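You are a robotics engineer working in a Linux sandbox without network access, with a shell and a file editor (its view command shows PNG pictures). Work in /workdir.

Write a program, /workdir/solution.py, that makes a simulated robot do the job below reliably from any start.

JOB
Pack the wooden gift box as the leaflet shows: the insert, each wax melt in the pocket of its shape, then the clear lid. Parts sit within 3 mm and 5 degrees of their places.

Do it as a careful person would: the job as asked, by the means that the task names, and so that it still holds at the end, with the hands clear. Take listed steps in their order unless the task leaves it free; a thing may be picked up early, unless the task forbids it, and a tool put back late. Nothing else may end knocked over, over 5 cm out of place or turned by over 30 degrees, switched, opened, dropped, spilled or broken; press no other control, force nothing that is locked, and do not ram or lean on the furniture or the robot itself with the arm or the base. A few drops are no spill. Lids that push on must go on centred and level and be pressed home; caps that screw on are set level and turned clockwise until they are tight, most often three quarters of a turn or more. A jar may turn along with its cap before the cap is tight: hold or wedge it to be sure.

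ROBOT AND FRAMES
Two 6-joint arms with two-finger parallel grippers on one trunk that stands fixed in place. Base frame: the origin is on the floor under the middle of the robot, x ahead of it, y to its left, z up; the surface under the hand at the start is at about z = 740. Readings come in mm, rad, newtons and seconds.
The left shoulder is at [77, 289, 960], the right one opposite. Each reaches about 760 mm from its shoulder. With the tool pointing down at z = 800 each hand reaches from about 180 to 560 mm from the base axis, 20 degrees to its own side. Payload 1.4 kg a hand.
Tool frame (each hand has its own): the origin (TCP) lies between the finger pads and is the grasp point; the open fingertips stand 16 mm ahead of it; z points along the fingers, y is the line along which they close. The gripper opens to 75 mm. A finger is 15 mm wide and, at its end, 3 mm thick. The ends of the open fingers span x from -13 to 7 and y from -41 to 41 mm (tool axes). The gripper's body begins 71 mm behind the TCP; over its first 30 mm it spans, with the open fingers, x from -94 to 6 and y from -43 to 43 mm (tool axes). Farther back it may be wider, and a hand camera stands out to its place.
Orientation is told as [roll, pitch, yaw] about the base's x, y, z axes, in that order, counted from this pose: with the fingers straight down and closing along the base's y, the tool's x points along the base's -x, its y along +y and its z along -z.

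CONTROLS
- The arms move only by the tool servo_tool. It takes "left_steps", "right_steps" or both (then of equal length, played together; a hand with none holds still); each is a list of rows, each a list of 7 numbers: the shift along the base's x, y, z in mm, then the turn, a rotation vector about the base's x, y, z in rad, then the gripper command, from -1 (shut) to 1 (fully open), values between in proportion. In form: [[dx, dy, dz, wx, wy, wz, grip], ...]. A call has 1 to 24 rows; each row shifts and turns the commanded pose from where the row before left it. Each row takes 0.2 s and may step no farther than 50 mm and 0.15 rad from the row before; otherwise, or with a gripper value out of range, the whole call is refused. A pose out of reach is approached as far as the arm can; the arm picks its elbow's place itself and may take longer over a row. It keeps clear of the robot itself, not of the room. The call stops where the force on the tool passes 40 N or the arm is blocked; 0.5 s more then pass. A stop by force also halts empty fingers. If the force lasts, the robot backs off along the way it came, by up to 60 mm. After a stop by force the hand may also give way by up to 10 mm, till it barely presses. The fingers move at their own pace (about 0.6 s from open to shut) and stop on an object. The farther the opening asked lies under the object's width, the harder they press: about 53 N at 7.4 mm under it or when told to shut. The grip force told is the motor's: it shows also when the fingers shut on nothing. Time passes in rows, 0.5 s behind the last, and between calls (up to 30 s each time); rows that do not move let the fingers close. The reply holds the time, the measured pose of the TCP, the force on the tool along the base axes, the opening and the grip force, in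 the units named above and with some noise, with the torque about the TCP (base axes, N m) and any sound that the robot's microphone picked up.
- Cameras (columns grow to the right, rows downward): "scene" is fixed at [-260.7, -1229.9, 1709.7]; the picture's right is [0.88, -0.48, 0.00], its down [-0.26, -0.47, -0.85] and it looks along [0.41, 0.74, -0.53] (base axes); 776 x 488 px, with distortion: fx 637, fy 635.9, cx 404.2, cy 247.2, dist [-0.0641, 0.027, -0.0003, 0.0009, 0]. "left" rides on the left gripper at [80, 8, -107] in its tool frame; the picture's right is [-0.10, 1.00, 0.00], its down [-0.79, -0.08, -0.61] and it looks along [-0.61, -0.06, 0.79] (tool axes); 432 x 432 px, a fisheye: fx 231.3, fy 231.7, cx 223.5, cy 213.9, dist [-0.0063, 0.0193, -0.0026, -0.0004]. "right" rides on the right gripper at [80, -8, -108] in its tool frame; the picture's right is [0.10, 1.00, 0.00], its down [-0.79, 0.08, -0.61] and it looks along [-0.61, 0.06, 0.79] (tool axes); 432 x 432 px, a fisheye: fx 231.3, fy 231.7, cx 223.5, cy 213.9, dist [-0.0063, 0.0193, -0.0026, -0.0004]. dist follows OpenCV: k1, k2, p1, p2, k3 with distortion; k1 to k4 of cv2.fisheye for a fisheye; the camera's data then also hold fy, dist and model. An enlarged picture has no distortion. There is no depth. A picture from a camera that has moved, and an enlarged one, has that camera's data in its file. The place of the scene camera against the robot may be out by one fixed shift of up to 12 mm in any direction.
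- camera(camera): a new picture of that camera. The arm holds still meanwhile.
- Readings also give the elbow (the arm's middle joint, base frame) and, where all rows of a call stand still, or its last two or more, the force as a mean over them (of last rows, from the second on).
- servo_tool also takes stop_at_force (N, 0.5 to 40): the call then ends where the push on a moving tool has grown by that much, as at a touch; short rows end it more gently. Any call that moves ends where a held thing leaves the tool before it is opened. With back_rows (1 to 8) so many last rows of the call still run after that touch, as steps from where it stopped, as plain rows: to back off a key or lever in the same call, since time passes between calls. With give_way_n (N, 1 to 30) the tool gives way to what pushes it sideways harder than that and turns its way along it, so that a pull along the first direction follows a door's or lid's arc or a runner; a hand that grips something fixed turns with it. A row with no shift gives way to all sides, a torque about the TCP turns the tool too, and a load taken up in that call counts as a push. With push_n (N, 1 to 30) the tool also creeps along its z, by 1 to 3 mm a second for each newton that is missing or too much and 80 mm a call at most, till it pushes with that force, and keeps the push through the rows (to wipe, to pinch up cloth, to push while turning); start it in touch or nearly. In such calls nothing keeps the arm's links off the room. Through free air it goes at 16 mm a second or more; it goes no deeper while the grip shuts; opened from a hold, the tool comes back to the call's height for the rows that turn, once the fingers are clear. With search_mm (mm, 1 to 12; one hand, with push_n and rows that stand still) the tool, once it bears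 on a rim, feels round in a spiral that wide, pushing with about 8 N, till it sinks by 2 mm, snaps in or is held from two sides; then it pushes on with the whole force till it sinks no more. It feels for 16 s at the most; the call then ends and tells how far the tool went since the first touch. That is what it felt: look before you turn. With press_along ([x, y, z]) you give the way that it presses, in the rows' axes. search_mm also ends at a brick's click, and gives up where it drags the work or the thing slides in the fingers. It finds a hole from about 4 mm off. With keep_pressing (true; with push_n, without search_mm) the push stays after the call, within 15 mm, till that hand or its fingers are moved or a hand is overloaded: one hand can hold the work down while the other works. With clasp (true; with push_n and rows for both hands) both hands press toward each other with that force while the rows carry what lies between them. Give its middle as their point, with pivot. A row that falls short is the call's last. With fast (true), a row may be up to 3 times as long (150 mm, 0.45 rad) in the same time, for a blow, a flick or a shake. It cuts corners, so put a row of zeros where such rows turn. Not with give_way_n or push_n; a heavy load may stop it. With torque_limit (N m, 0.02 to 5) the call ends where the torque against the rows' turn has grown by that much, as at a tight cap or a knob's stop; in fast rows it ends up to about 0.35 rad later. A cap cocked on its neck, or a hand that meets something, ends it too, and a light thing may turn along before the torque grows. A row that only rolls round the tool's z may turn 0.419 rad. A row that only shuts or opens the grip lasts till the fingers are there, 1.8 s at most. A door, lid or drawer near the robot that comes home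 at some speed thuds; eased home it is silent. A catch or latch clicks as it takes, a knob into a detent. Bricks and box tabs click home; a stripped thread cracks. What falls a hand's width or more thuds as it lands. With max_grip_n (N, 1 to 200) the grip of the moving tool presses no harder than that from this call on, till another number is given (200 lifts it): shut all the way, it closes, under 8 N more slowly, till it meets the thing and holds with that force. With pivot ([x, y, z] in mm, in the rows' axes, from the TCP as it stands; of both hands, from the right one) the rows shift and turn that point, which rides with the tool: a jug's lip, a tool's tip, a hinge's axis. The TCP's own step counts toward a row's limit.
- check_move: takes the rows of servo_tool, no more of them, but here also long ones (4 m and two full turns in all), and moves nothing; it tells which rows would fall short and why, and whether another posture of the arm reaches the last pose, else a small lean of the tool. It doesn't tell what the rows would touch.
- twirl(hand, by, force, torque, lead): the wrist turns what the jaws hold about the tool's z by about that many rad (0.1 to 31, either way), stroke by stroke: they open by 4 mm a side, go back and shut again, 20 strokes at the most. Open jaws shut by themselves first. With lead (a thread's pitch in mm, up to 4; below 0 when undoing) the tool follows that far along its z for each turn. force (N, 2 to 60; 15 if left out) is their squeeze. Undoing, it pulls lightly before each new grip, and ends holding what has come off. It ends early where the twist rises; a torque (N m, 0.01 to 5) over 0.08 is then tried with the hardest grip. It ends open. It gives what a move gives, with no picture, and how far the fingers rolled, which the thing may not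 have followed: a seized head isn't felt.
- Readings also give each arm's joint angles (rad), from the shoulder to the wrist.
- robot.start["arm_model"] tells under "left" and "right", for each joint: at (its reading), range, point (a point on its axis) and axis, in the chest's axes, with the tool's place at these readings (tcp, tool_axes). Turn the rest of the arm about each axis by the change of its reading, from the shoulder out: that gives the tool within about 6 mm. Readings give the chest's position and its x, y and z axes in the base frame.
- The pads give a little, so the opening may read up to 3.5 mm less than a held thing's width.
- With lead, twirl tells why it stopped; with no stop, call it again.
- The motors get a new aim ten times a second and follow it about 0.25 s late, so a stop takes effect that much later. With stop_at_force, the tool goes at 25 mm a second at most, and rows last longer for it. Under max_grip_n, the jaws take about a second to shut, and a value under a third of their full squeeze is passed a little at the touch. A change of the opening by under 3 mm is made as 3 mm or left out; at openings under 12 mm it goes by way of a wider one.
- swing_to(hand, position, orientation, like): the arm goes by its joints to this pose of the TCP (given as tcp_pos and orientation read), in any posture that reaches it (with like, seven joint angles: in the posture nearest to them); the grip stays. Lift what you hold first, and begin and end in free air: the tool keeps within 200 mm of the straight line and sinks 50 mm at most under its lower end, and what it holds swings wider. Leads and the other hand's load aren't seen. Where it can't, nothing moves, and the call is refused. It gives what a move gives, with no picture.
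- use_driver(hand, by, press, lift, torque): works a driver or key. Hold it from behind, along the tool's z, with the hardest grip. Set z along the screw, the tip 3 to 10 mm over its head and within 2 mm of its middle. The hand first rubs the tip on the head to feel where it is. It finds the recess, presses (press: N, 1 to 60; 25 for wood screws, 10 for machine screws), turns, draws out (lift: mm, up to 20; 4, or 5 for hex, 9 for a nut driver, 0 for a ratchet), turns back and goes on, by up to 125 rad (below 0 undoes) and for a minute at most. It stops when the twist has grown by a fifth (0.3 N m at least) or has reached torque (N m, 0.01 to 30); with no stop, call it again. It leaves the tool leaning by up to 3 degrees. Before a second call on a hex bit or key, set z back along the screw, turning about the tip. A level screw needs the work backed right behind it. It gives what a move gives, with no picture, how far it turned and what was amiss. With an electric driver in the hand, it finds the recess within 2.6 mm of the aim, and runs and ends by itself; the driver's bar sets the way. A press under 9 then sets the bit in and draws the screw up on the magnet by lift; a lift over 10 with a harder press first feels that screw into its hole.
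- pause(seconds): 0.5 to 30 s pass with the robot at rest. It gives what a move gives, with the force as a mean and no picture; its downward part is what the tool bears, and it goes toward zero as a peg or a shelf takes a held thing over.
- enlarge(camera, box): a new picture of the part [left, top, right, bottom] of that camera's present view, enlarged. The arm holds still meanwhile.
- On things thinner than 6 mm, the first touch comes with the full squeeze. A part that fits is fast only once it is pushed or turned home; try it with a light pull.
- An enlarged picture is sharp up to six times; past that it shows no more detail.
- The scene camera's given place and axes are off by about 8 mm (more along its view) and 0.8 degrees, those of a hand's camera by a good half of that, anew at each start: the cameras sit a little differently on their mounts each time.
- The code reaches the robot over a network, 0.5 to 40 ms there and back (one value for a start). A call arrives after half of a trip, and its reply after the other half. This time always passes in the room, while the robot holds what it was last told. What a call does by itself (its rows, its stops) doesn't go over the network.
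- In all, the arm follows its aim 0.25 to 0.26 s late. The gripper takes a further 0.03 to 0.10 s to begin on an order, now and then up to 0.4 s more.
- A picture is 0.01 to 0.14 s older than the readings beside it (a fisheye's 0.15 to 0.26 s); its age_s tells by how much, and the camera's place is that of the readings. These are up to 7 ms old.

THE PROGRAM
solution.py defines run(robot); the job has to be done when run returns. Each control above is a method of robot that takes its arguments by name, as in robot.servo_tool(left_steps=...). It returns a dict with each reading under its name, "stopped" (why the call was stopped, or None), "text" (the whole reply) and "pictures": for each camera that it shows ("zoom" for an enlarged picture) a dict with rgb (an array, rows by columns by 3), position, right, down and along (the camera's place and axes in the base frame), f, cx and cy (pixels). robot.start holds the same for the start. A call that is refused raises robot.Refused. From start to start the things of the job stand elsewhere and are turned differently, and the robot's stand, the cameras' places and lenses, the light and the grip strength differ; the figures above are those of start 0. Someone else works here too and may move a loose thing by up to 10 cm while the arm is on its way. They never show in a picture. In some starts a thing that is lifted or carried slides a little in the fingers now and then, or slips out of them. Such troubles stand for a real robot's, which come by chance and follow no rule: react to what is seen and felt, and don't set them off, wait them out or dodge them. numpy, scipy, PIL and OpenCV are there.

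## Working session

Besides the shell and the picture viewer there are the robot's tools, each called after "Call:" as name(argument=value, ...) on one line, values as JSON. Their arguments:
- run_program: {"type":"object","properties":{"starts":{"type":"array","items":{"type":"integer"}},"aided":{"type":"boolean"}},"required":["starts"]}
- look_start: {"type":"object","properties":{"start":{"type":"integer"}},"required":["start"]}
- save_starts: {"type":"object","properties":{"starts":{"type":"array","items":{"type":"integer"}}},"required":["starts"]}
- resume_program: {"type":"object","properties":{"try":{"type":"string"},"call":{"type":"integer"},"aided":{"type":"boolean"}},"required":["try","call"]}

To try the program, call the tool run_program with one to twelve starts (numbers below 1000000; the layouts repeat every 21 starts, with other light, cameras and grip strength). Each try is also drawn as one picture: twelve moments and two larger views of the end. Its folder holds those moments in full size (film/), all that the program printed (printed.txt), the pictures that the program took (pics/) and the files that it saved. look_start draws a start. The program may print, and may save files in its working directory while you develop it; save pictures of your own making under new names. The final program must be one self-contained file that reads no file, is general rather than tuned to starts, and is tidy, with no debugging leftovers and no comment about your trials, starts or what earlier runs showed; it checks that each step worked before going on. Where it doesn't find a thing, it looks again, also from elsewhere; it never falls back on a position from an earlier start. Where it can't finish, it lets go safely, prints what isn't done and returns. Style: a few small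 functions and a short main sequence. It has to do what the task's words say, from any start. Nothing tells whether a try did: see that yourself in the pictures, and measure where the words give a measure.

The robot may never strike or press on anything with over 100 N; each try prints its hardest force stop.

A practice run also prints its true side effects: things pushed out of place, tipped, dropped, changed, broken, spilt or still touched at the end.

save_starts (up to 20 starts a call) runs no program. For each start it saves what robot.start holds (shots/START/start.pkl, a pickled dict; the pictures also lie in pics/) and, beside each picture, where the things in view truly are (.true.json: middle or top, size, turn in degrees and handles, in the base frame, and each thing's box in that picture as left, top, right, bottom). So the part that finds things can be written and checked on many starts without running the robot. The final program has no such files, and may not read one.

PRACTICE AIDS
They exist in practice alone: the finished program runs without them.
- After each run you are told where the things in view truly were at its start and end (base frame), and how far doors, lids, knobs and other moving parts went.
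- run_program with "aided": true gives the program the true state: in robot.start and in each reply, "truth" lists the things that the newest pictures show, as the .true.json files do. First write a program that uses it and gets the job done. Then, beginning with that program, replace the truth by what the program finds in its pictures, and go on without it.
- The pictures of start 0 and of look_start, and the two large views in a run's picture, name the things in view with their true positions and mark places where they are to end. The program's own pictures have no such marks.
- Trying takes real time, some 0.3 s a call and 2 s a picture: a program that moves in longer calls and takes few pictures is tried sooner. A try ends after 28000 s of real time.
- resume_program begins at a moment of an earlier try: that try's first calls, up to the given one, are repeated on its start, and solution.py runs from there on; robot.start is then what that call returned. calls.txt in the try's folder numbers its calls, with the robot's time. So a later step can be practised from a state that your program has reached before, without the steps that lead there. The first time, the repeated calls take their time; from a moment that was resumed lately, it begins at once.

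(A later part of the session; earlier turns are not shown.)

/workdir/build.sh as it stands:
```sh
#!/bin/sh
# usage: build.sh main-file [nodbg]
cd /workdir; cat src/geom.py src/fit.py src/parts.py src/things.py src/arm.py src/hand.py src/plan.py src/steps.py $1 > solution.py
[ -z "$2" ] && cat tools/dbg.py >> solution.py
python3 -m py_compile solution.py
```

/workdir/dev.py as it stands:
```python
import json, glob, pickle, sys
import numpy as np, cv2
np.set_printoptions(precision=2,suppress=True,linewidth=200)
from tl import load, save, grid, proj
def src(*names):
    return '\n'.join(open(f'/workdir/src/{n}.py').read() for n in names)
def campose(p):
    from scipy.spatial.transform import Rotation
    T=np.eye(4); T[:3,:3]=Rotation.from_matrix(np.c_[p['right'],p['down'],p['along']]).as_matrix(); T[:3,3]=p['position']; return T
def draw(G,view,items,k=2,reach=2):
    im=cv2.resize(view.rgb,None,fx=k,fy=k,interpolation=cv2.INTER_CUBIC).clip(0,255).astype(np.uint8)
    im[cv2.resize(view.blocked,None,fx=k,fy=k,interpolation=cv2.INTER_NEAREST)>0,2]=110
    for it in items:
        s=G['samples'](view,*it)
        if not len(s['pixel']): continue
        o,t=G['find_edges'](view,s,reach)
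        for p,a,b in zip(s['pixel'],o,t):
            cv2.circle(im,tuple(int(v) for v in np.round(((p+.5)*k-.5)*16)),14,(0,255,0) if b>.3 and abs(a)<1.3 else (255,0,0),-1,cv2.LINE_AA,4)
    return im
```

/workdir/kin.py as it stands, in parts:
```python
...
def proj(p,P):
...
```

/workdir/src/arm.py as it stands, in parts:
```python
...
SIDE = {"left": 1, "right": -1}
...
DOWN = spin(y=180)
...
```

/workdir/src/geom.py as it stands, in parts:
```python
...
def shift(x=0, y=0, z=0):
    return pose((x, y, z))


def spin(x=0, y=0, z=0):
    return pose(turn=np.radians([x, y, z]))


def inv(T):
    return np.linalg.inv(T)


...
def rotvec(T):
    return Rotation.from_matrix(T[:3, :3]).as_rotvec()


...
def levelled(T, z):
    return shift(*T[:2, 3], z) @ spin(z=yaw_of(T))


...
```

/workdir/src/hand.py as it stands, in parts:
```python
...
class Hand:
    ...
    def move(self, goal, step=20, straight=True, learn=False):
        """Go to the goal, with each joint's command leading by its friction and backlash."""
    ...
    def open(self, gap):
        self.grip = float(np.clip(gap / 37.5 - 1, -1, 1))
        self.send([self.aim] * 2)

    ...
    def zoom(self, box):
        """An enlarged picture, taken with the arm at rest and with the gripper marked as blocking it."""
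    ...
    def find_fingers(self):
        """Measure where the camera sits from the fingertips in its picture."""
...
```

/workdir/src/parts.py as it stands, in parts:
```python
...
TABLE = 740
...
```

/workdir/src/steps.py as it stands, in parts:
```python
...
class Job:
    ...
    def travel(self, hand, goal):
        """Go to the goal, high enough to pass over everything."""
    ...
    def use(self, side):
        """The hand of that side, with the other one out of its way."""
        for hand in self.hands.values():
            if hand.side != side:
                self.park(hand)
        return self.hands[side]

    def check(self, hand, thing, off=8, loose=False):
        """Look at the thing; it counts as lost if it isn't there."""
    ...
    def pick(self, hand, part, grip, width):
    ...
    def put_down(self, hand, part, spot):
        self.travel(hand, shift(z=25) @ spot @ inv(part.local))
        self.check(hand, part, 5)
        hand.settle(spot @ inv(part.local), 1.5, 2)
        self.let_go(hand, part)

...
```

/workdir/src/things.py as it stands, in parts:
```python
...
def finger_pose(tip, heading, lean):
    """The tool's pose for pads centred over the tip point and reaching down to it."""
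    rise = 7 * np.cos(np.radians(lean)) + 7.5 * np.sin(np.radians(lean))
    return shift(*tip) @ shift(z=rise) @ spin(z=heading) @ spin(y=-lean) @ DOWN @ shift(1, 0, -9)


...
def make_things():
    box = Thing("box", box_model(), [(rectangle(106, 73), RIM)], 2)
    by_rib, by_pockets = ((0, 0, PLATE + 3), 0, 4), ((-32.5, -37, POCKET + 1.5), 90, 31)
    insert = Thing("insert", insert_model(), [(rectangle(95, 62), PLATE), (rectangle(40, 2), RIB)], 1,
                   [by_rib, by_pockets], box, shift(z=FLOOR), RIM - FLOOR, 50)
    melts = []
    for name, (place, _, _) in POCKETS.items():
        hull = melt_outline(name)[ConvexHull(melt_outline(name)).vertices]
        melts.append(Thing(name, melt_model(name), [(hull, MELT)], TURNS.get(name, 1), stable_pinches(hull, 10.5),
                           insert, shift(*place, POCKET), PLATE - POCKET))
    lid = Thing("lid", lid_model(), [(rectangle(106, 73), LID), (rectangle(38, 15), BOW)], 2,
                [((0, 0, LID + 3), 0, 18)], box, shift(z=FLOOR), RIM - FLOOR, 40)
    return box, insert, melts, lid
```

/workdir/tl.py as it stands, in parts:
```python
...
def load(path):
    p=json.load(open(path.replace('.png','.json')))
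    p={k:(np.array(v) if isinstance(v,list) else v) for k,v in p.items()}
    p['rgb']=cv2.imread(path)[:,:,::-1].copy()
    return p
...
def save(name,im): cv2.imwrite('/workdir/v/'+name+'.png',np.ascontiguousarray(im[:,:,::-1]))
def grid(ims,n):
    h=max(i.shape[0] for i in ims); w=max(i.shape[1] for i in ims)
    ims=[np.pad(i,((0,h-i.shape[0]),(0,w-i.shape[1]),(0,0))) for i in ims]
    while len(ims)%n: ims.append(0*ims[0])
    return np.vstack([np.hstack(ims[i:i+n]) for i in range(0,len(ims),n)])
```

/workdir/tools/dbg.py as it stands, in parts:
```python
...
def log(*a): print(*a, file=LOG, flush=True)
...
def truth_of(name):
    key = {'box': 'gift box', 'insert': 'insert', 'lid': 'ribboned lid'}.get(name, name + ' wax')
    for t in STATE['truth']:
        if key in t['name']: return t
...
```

View /workdir/v/f.png

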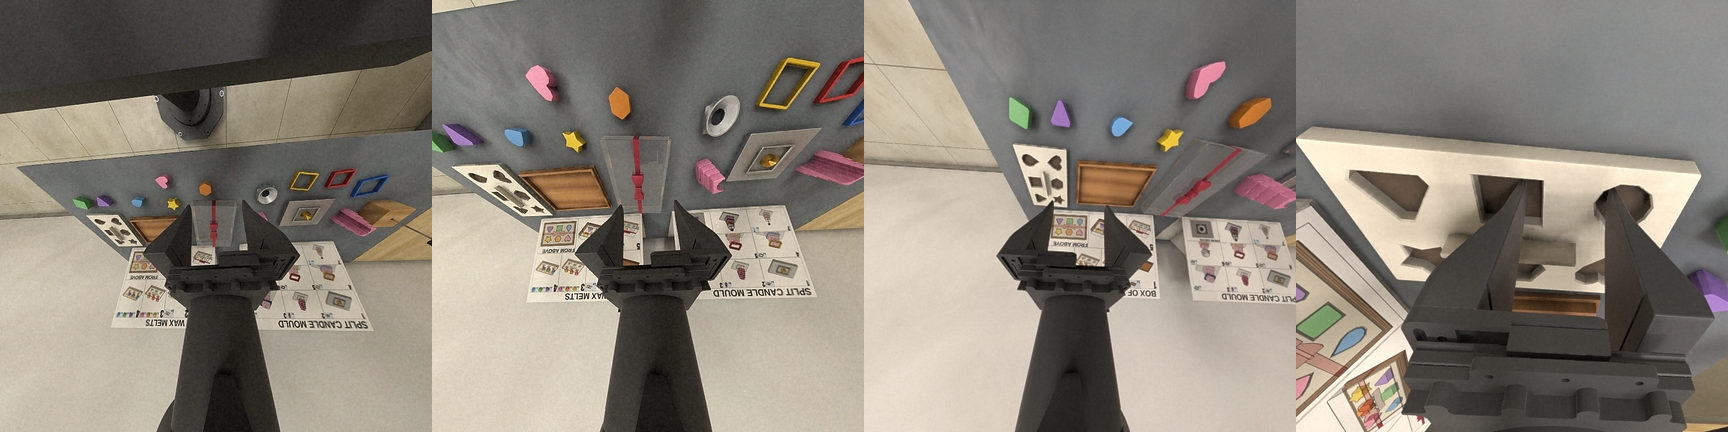

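```bash
cd /workdir && cat > /tmp/e.py <<'EOF'

def run(robot):
    r=robot.start
    def pic():
        p=robot.enlarge(camera='right',box=[120,110,330,270]); t=[t for t in p['truth'] if 'insert' in t['name']]; print([(a['centre'],a['yaw'],a['tilt'],a['foot_top_z']) for a in t])
    pic()
    for k in range(7):
        r=robot.servo_tool(right_steps=[[0,0,2,0,0,0,-1]]*3); print(r['right_tcp_pos'],r['right_finger_gap'],r['right_wrist_force'],r['stopped']); pic()
EOF
cp /tmp/e.py solution.py
```

```text
(no output)
```

Call:
resume_program(try="009_start1", call=29, aided=true)

```text
start 1: the program ran to its end; ended at 51 s after 15 calls; force stops 0; side effects: mb insert is still touched; picture: runs/010_start1/film.png
truly, at the start (base frame, mm): cream box insert middle [515.0, -271.0, 754.0], turned -2.0 degrees; pink heart wax melt middle [311.0, 11.0, 751.0], turned -24.0 degrees; orange hexagon wax melt middle [343.0, 131.0, 751.0], turned 179.0 degrees; yellow star wax melt middle [388.0, 18.0, 751.0], turned 54.0 degrees; blue drop wax melt middle [372.0, -93.0, 751.0], turned 18.0 degrees; green square wax melt middle [366.0, -290.0, 751.0], turned 154.0 degrees; purple triangle wax melt middle [362.0, -212.0, 751.0], turned 86.0 degrees; clear ribboned lid middle [498.0, 144.0, 767.0], turned -5.0 degrees; wooden gift box middle [518.0, -75.0, 749.0], turned -90.0 degrees; mould funnel middle [373.0, 315.0, 754.0], turned -80.0 degrees; pink mould half middle [478.0, 320.0, 786.0], turned -70.0 degrees; yellow mould band middle [343.0, 415.0, 746.0], turned -99.0 degrees
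truly, at the end (base frame, mm): cream box insert middle [498.0, -268.0, 765.0], turned 1.0 degrees; pink heart wax melt middle [311.0, 11.0, 751.0], turned -24.0 degrees; orange hexagon wax melt middle [343.0, 131.0, 751.0], turned 179.0 degrees; yellow star wax melt middle [388.0, 18.0, 751.0], turned 54.0 degrees; blue drop wax melt middle [372.0, -93.0, 751.0], turned 18.0 degrees; green square wax melt middle [366.0, -290.0, 751.0], turned 154.0 degrees; purple triangle wax melt middle [362.0, -212.0, 751.0], turned 86.0 degrees; clear ribboned lid middle [498.0, 144.0, 767.0], turned -5.0 degrees; yellow mould band middle [343.0, 415.0, 746.0], turned -99.0 degrees; mould funnel middle [373.0, 315.0, 754.0], turned -80.0 degrees; red mould band middle [343.0, 515.0, 746.0], turned -85.0 degrees; wooden gift box middle [518.0, -75.0, 749.0], turned -90.0 degrees; pink mould half middle [478.0, 320.0, 786.0], turned -70.0 degrees; steel mould foot middle [458.0, 465.0, 757.0], turned -90.0 degrees; blue mould band middle [373.0, 615.0, 746.0], turned -78.0 degrees; pink mould half middle [478.0, 605.0, 786.0], turned 75.0 degrees
[([516.0, -270.0, 754.0], -1.0, 0, [740.0, 768.0])]
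[483.1, -306.7, 759.8] 30.9 [1.3, -1.1, 2.0] None
[([516.0, -270.0, 754.0], -1.0, 0, [740.0, 768.0])]
[482.8, -306.7, 760.0] 30.9 [2.1, -1.2, 0.5] None
[([516.0, -270.0, 754.0], -1.0, 0, [740.0, 768.0])]
[482.1, -306.5, 760.4] 30.9 [2.6, -0.5, -1.6] None
[([516.0, -270.0, 754.0], -1.0, 0, [740.0, 768.0])]
[479.0, -305.8, 762.1] 30.9 [3.8, -0.6, -2.1] None
[([512.0, -269.0, 755.0], -1.0, 1, [740.0, 770.0])]
[473.9, -306.0, 764.7] 30.9 [1.3, -0.8, -2.4] None
[([507.0, -269.0, 757.0], -1.0, 2, [740.0, 774.0])]
[469.4, -306.0, 768.7] 31.6 [1.7, 0.0, -3.9] None
[([501.0, -269.0, 760.0], -1.0, 3, [740.0, 779.0])]
[467.4, -306.2, 774.6] 30.2 [-0.1, -0.2, -2.8] None
[([498.0, -268.0, 765.0], 1.0, 3, [745.0, 785.0])]
```

```bash
cd /workdir && python3 - <<'EOF'
from dev import *
fs=sorted(glob.glob('runs/010_start1/pics/*zoom.png')); print(len(fs))
fs=fs[-8:]
a=grid([load(fs[i])['rgb'] for i in (0,5,6,7)],4)
b=[cv2.imread(f)[:,:,::-1] for f in sorted(glob.glob('runs/009_start1/film/*'))[-2:]]
print(b[0].shape)
save('f',grid([a,grid(b,2)],1))
EOF
```

```text
8
(400, 640, 3)
```

View /workdir/v/f.png

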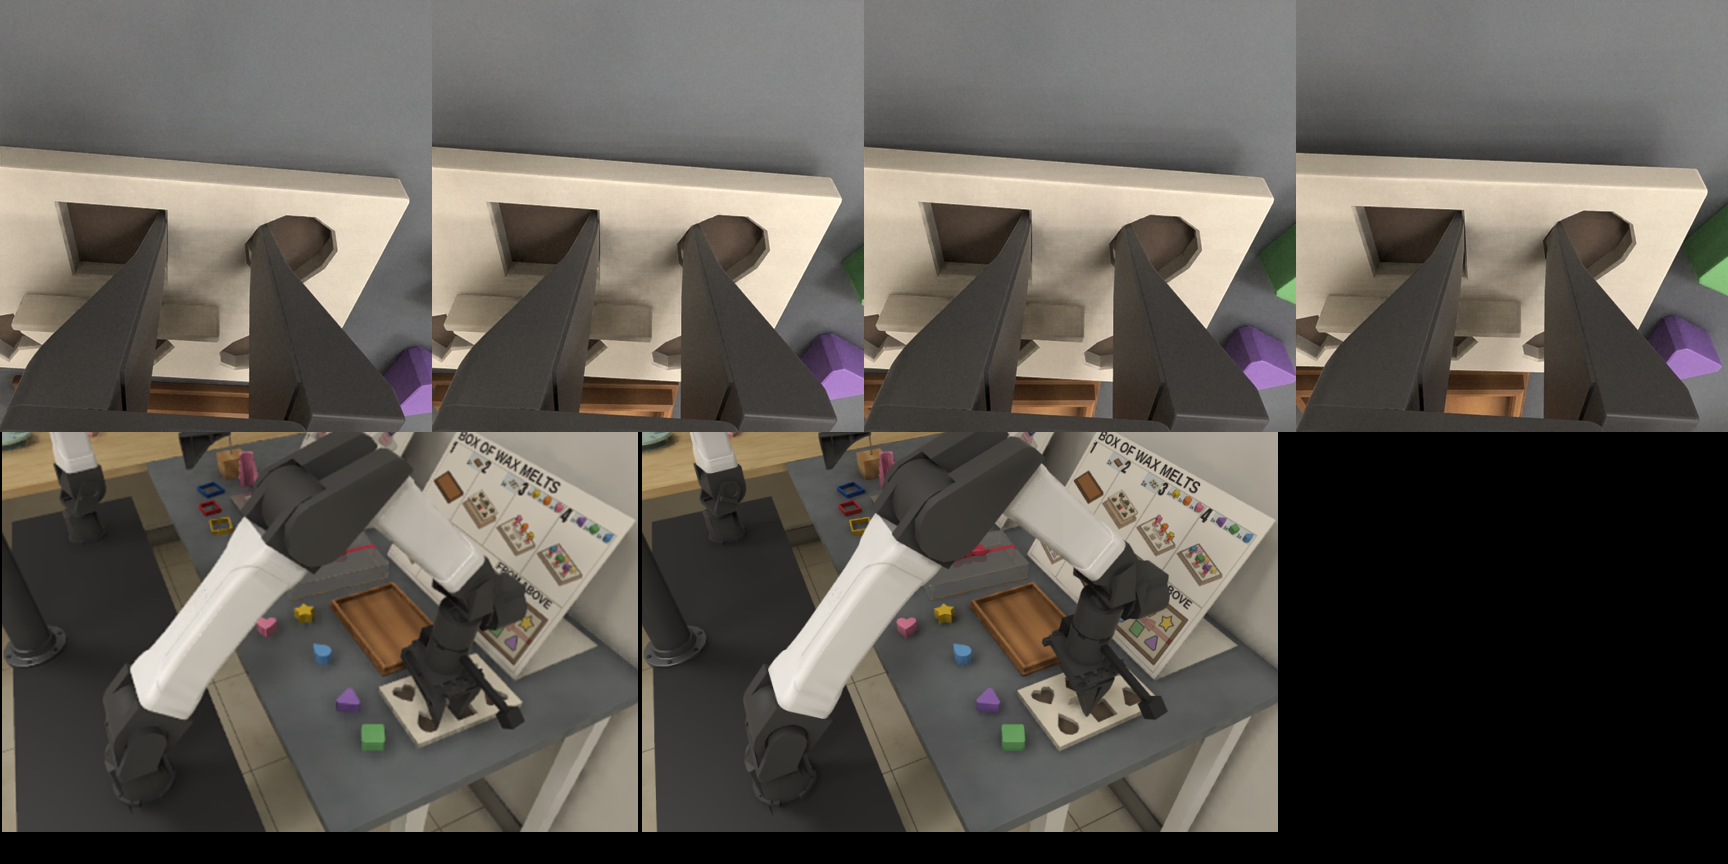

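```bash
cd /workdir && cat > /tmp/pre.py <<'EOF'

    def recover(self):
        raise RuntimeError("recover")

    def search(self, wanted):
        if any(t.pose is None for t in wanted): raise RuntimeError("search")


def begin(robot, survey=False):
    job = Job(robot)
    first = list(robot.start['truth'])
    for hand in job.hands.values():
        hand.find_fingers()
    for side, sign in SIDE.items():
        hand = job.use(side) if side == 'right' else job.hands[side]
        for x, lean in ((330, 0), (460, 10))[0 if survey else 1:]:
            hand.move(shift(x, 170 * sign, 930) @ spin(y=-lean) @ DOWN, 22, False)
            view = hand.zoom([70, 70, 370, 260]); first += STATE['truth']
            REC.append(dict(n=STATE['n'], z=STATE['z'], name='survey', camera=view.camera, blocked=view.blocked))
    STATE['truth'] = first
    for thing in job.things:
        t = truth_of(thing.name)
        thing.pose = shift(*t['centre'][:2], TABLE) @ spin(z=t['yaw'])
    job.box.home = job.box.pose
    job.check(hand, job.insert, 25)
    return job
EOF
cat /tmp/pre.py - > /tmp/main.py <<'EOF'

def run(robot):
    job = begin(robot); hand = job.hands['right']; ins = job.insert; home = levelled(ins.pose, TABLE)
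    for y, z, lean, force in [(-37, 5.5, 10, 50), (-35, 4.5, 10, 50), (-35, 4.5, 10, 20), (-33, 4.5, 10, 50), (-35, 4.5, 30, 50), (-37, 4.5, 30, 50), (-37, 4.5, 42, 50), (-35, 4.5, 42, 25)]:
        grip = finger_pose((-32, y, z), 90, lean); ins.squeeze = force
        try:
            job.pick(hand, ins, grip, 31)
            e = lambda: log('TRIAL', y, z, lean, force, 'tip at', (inv(ins.local) @ inv(grip) @ [-32, y, z, 1])[:3], np.degrees(rotvec(inv(ins.local) @ inv(grip))), hand.gap)
            e()
            job.travel(hand, shift(z=45) @ home @ spin(z=-30) @ inv(ins.local))
            job.put_down(hand, ins, home) if False else None
            job.check(hand, ins, 6); e()
            job.put_down(hand, ins, home)
        except Stopped as s:
            log('TRIAL', y, z, lean, force, 'LOST', s)
            ins.holder = None; ins.pose = home; hand.open(45); hand.move(shift(z=50) @ hand.pose); job.check(hand, ins, 25)
EOF
./build.sh /tmp/main.py
```

```text
(no output)
```

Call:
run_program(starts=[3], aided=true)

```text
start 3: the program ran to its end; ended at 298 s after 224 calls; force stops 0; side effects: none; picture: runs/011_start3/film.png
truly, at the start (base frame, mm): cream box insert middle [521.0, -258.0, 754.0], turned -1.0 degrees; pink heart wax melt middle [287.0, -280.0, 751.0], turned 157.0 degrees; orange hexagon wax melt middle [392.0, -7.0, 751.0], turned -56.0 degrees; yellow star wax melt middle [328.0, -54.0, 751.0], turned -91.0 degrees; blue drop wax melt middle [392.0, 98.0, 751.0], turned -126.0 degrees; green square wax melt middle [385.0, -233.0, 751.0], turned 76.0 degrees; purple triangle wax melt middle [364.0, -132.0, 751.0], turned -96.0 degrees; clear ribboned lid middle [508.0, 224.0, 767.0], turned 1.0 degrees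; wooden gift box middle [518.0, -25.0, 749.0], turned -90.0 degrees; mould funnel middle [373.0, 365.0, 754.0], turned -80.0 degrees; pink mould half middle [478.0, 370.0, 786.0], turned -70.0 degrees; yellow mould band middle [343.0, 465.0, 746.0], turned -99.0 degrees; leaflet middle [733.0, -23.0, 873.0], turned -90.0 degrees
truly, at the end (base frame, mm): cream box insert middle [521.0, -257.0, 754.0], turned 0.0 degrees; pink heart wax melt middle [287.0, -280.0, 751.0], turned 157.0 degrees; orange hexagon wax melt middle [392.0, -7.0, 751.0], turned -56.0 degrees; yellow star wax melt middle [328.0, -54.0, 751.0], turned -91.0 degrees; blue drop wax melt middle [392.0, 98.0, 751.0], turned -126.0 degrees; green square wax melt middle [385.0, -233.0, 751.0], turned 76.0 degrees; purple triangle wax melt middle [364.0, -132.0, 751.0], turned -96.0 degrees; clear ribboned lid middle [508.0, 224.0, 767.0], turned 1.0 degrees; mould funnel middle [373.0, 365.0, 754.0], turned -80.0 degrees; yellow mould band middle [343.0, 465.0, 746.0], turned -99.0 degrees; pink mould half middle [478.0, 370.0, 786.0], turned -70.0 degrees; red mould band middle [343.0, 565.0, 746.0], turned -85.0 degrees; wooden gift box middle [518.0, -25.0, 749.0], turned -90.0 degrees; steel mould foot middle [458.0, 515.0, 757.0], turned -90.0 degrees; blue mould band middle [373.0, 665.0, 746.0], turned -78.0 degrees; leaflet middle [733.0, -23.0, 873.0], turned -90.0 degrees
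```

```bash
cd /workdir && grep -E "TRIAL|STOP|shut|END|Error|FAIL" runs/011_start3/log.txt | cut -c1-170
```

```text
  shut gap 30.8 54.0
TRIAL -37 5.5 10 50 tip at [-33.3 -37.3   5. ] [-0.2  0.1 -0.8] 30.8
TRIAL -37 5.5 10 50 tip at [-33.3 -37.3   5. ] [-0.2  0.1 -1. ] 30.8
  shut gap 30.4 53.6
TRIAL -35 4.5 10 50 tip at [-33.  -35.1   4.9] [-0.  -0.2  0.3] 30.4
TRIAL -35 4.5 10 50 tip at [-33.1 -35.1   5. ] [ 0.  -0.1  0.4] 30.4
  shut gap 31.1 15.5
TRIAL -35 4.5 10 20 tip at [-33.  -34.5   5.1] [-0.  -0.5  0.6] 30.8
TRIAL -35 4.5 10 20 tip at [-33.1 -34.5   5.2] [ 0.  -0.4  0.7] 30.8
  shut gap 30.4 53.6
TRIAL -33 4.5 10 50 tip at [-33.2 -34.2   5.2] [-0.2  0.2  1.3] 30.8
TRIAL -33 4.5 10 50 tip at [-33.2 -34.2   5.2] [-0.2  0.3  1.4] 30.4
  shut gap 29.7 54.1
TRIAL -35 4.5 30 50 tip at [-32.9 -34.5   5.7] [0.2 1.4 1.5] 29.7
TRIAL -35 4.5 30 50 tip at [-32.9 -34.4   5.7] [0.4 1.4 1.3] 29.7
  shut gap 30.4 53.9
TRIAL -37 4.5 30 50 tip at [-33.2 -37.3   5.1] [-0.1  0.1 -0.6] 30.4
TRIAL -37 4.5 30 50 tip at [-33.2 -37.1   5.1] [-0.   0.1 -0.8] 30.4
  shut gap 29.7 54.3
TRIAL -37 4.5 42 50 tip at [-33.1 -35.6   5.1] [ 0.6  0.1 -0.8] 30.1
TRIAL -37 4.5 42 50 tip at [-33.1 -35.6   5.2] [ 0.6  0.2 -0.8] 30.1
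  shut gap 29.7 20.9
TRIAL -35 4.5 42 25 tip at [-32.9 -34.3   5.2] [-0.3 -0.7  0.7] 29.7
TRIAL -35 4.5 42 25 tip at [-33.  -34.5   5.2] [-0.3 -0.7  0.7] 29.7
END calls 224 sim 298 cpu 10
```

```bash
cd /workdir && sed -i 's/((-32.5, -37, POCKET + 1.5), 90, 31)/((-33, -36, POCKET + 0.8), 90, 31)/' src/things.py && cat > /tmp/c1.py <<'EOF'
import sys; sys.path.insert(0,'/workdir')
from dev import *
exec(src('geom','fit','parts'))
import collections
S=collections.defaultdict(list); ims=[]
for n in range(20):
    for c in('left','right'):
        p=load(f'shots/{n}/pics/000_{c}.png')
        X,Y=np.meshgrid(np.arange(220,720,4.),np.arange(-400,400,4.)); uv=proj(p,np.stack([X,Y,0*X+752],-1)).astype(np.float32)
        top=cv2.remap(p['rgb'],uv[...,0],uv[...,1],cv2.INTER_LINEAR)
        tr=[t for v in json.load(open(f'shots/{n}/pics/000_{c}.true.json')).values() if isinstance(v,list) for t in v]
        if n<10: ims.append(top)
        for t in tr:
            if 'melt' not in t['name']: continue
            b=[v for k,v in t.items() if 'box' in k][0]; x,y=int((b[0]+b[2])/2),int((b[1]+b[3])/2)
            col=p['rgb'][y-1:y+2,x-1:x+2].reshape(-1,3).mean(0)
            tab=np.median(p['rgb'][max(y-25,0):y+25,max(x-25,0):x+25].reshape(-1,3),0)
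            h=lambda c:cv2.cvtColor(np.float32(c/255)[None,None],cv2.COLOR_RGB2HSV)[0,0]
            if h(col)[1]>.25:
                S[t['name']].append(np.r_[h(col),h(col/tab*[100,106,114]*.9)]); S['table'].append(np.r_[h(tab),tab])
for k,v in S.items(): print(k,len(v),*np.percentile(v,[3,50,97],axis=0))
save('f',grid(ims,10))
EOF
python3 /tmp/c1.py; cat runs/011_start3/pics/00[4-9]_zoom.json runs/011_start3/pics/01[0-5]_zoom.json | tr -d ' \n' | cut -c1-700
```

```text
{"position":[365.1,179.6,1021.5],"right":[0.0975,0.995,0.0243],"down":[0.6619,-0.0832,0.745],"along":[0.7432,-0.0566,-0.6667],"f":240.8,"cx":222.8,"cy":291.6,"age_s":0.185}{"position":[364.1,-176.1,1022.6],"right":[-0.0878,0.9959,-0.0215],"down":[0.6609,0.0744,0.7467],"along":[0.7452,0.0514,-0.6648],"f":240.8,"cx":222.8,"cy":291.6,"age_s":0.219}{"position":[364.1,-176.1,1022.6],"right":[-0.0877,0.9959,-0.0215],"down":[0.6609,0.0743,0.7467],"along":[0.7452,0.0513,-0.6648],"f":174.2,"cx":373.2,"cy":373.2,"age_s":0.239}Traceback (most recent call last):
  File "/tmp/c1.py", line 15, in <module>
    b=[v for k,v in t.items() if 'box' in k][0]; x,y=int((b[0]+b[2])/2),int((b[1]+b[3])/2)
      ~~~~~~~~~~~~~~~~~~~~~~~~~~~~~~~~~~~~~~^^^
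IndexError: list index out of range
```

View /workdir/v/f.png

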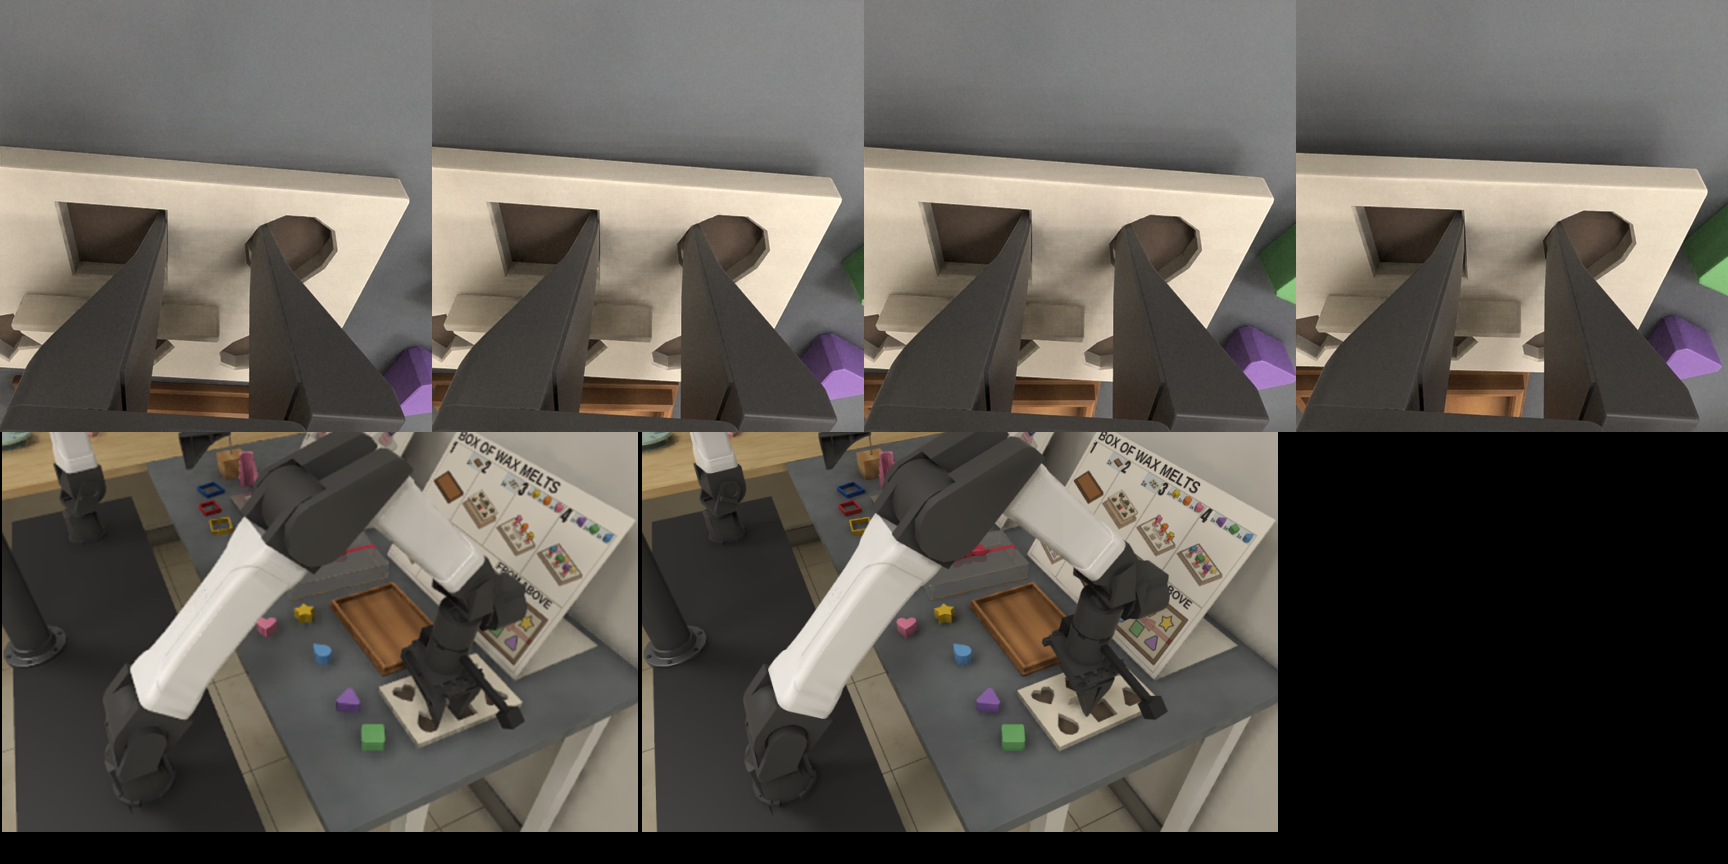

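```bash
cd /workdir && sed -i "s/b=\[v for k,v in t.items() if 'box' in k\]\[0\]/b=[v for k,v in t.items() if isinstance(v,list) and len(v)==4][0]/" /tmp/c1.py && python3 /tmp/c1.py
```

```text
Traceback (most recent call last):
  File "/tmp/c1.py", line 15, in <module>
    b=[v for k,v in t.items() if isinstance(v,list) and len(v)==4][0]; x,y=int((b[0]+b[2])/2),int((b[1]+b[3])/2)
      ~~~~~~~~~~~~~~~~~~~~~~~~~~~~~~~~~~~~~~~~~~~~~~~~~~~~~~~~~~~~^^^
IndexError: list index out of range
```

```bash
cd /workdir && python3 -c "
import json;d=json.load(open('shots/1/pics/000_left.true.json'));print({k:str(v)[:200] for k,v in d.items()})"; sed -i "s/b=\[v for k,v in t.items() if isinstance(v,list) and len(v)==4\]\[0\]; x,y=.*/x,y=np.round(proj(p,np.array(t['centre'])+[0,0,6])).astype(int).clip(30,400)/" /tmp/c1.py && python3 /tmp/c1.py
```

```text
{'time_s': '0.0', 'things': "[{'name': 'cream box insert', 'centre': [515.0, -271.0, 754.0], 'size': [190.0, 124.0, 28.0], 'yaw': -2.0, 'tilt': 0, 'foot_top_z': [740.0, 768.0], 'box': [53, 215, 116, 279]}, {'name': 'pink heart wa"}
pink heart wax melt 20 [333.12   0.29   0.32 323.49   0.25   0.32] [341.41   0.38   0.69 330.82   0.33   0.68] [347.72   0.47   0.93 335.85   0.45   0.86]
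table 157 [ 5.1   0.01  0.25 60.   62.   60.04] [180.     0.07   0.35  85.    87.    88.  ] [320.     0.17   0.47 112.32 118.32 119.64]
orange hexagon wax melt 28 [25.51  0.41  0.35 22.2   0.29  0.39] [27.78  0.7   0.64 28.9   0.65  0.74] [30.04  0.78  0.83 30.7   0.72  0.85]
yellow star wax melt 28 [39.69  0.31  0.27 47.1   0.13  0.31] [46.62  0.69  0.54 48.97  0.64  0.57] [ 52.59   0.84   0.99 114.54   0.8    0.86]
green square wax melt 29 [106.63   0.28   0.39 122.37   0.28   0.38] [117.57   0.35   0.6  125.28   0.32   0.62] [144.59   0.41   0.83 147.64   0.36   0.72]
blue drop wax melt 26 [205.51   0.27   0.31 209.89   0.34   0.39] [209.45   0.48   0.58 211.44   0.5    0.68] [212.2    0.54   0.87 217.01   0.56   0.87]
purple triangle wax melt 26 [255.45   0.32   0.27 253.26   0.31   0.35] [269.26   0.4    0.5  263.52   0.41   0.7 ] [294.68   0.45   0.83 280.92   0.48   0.83]
```

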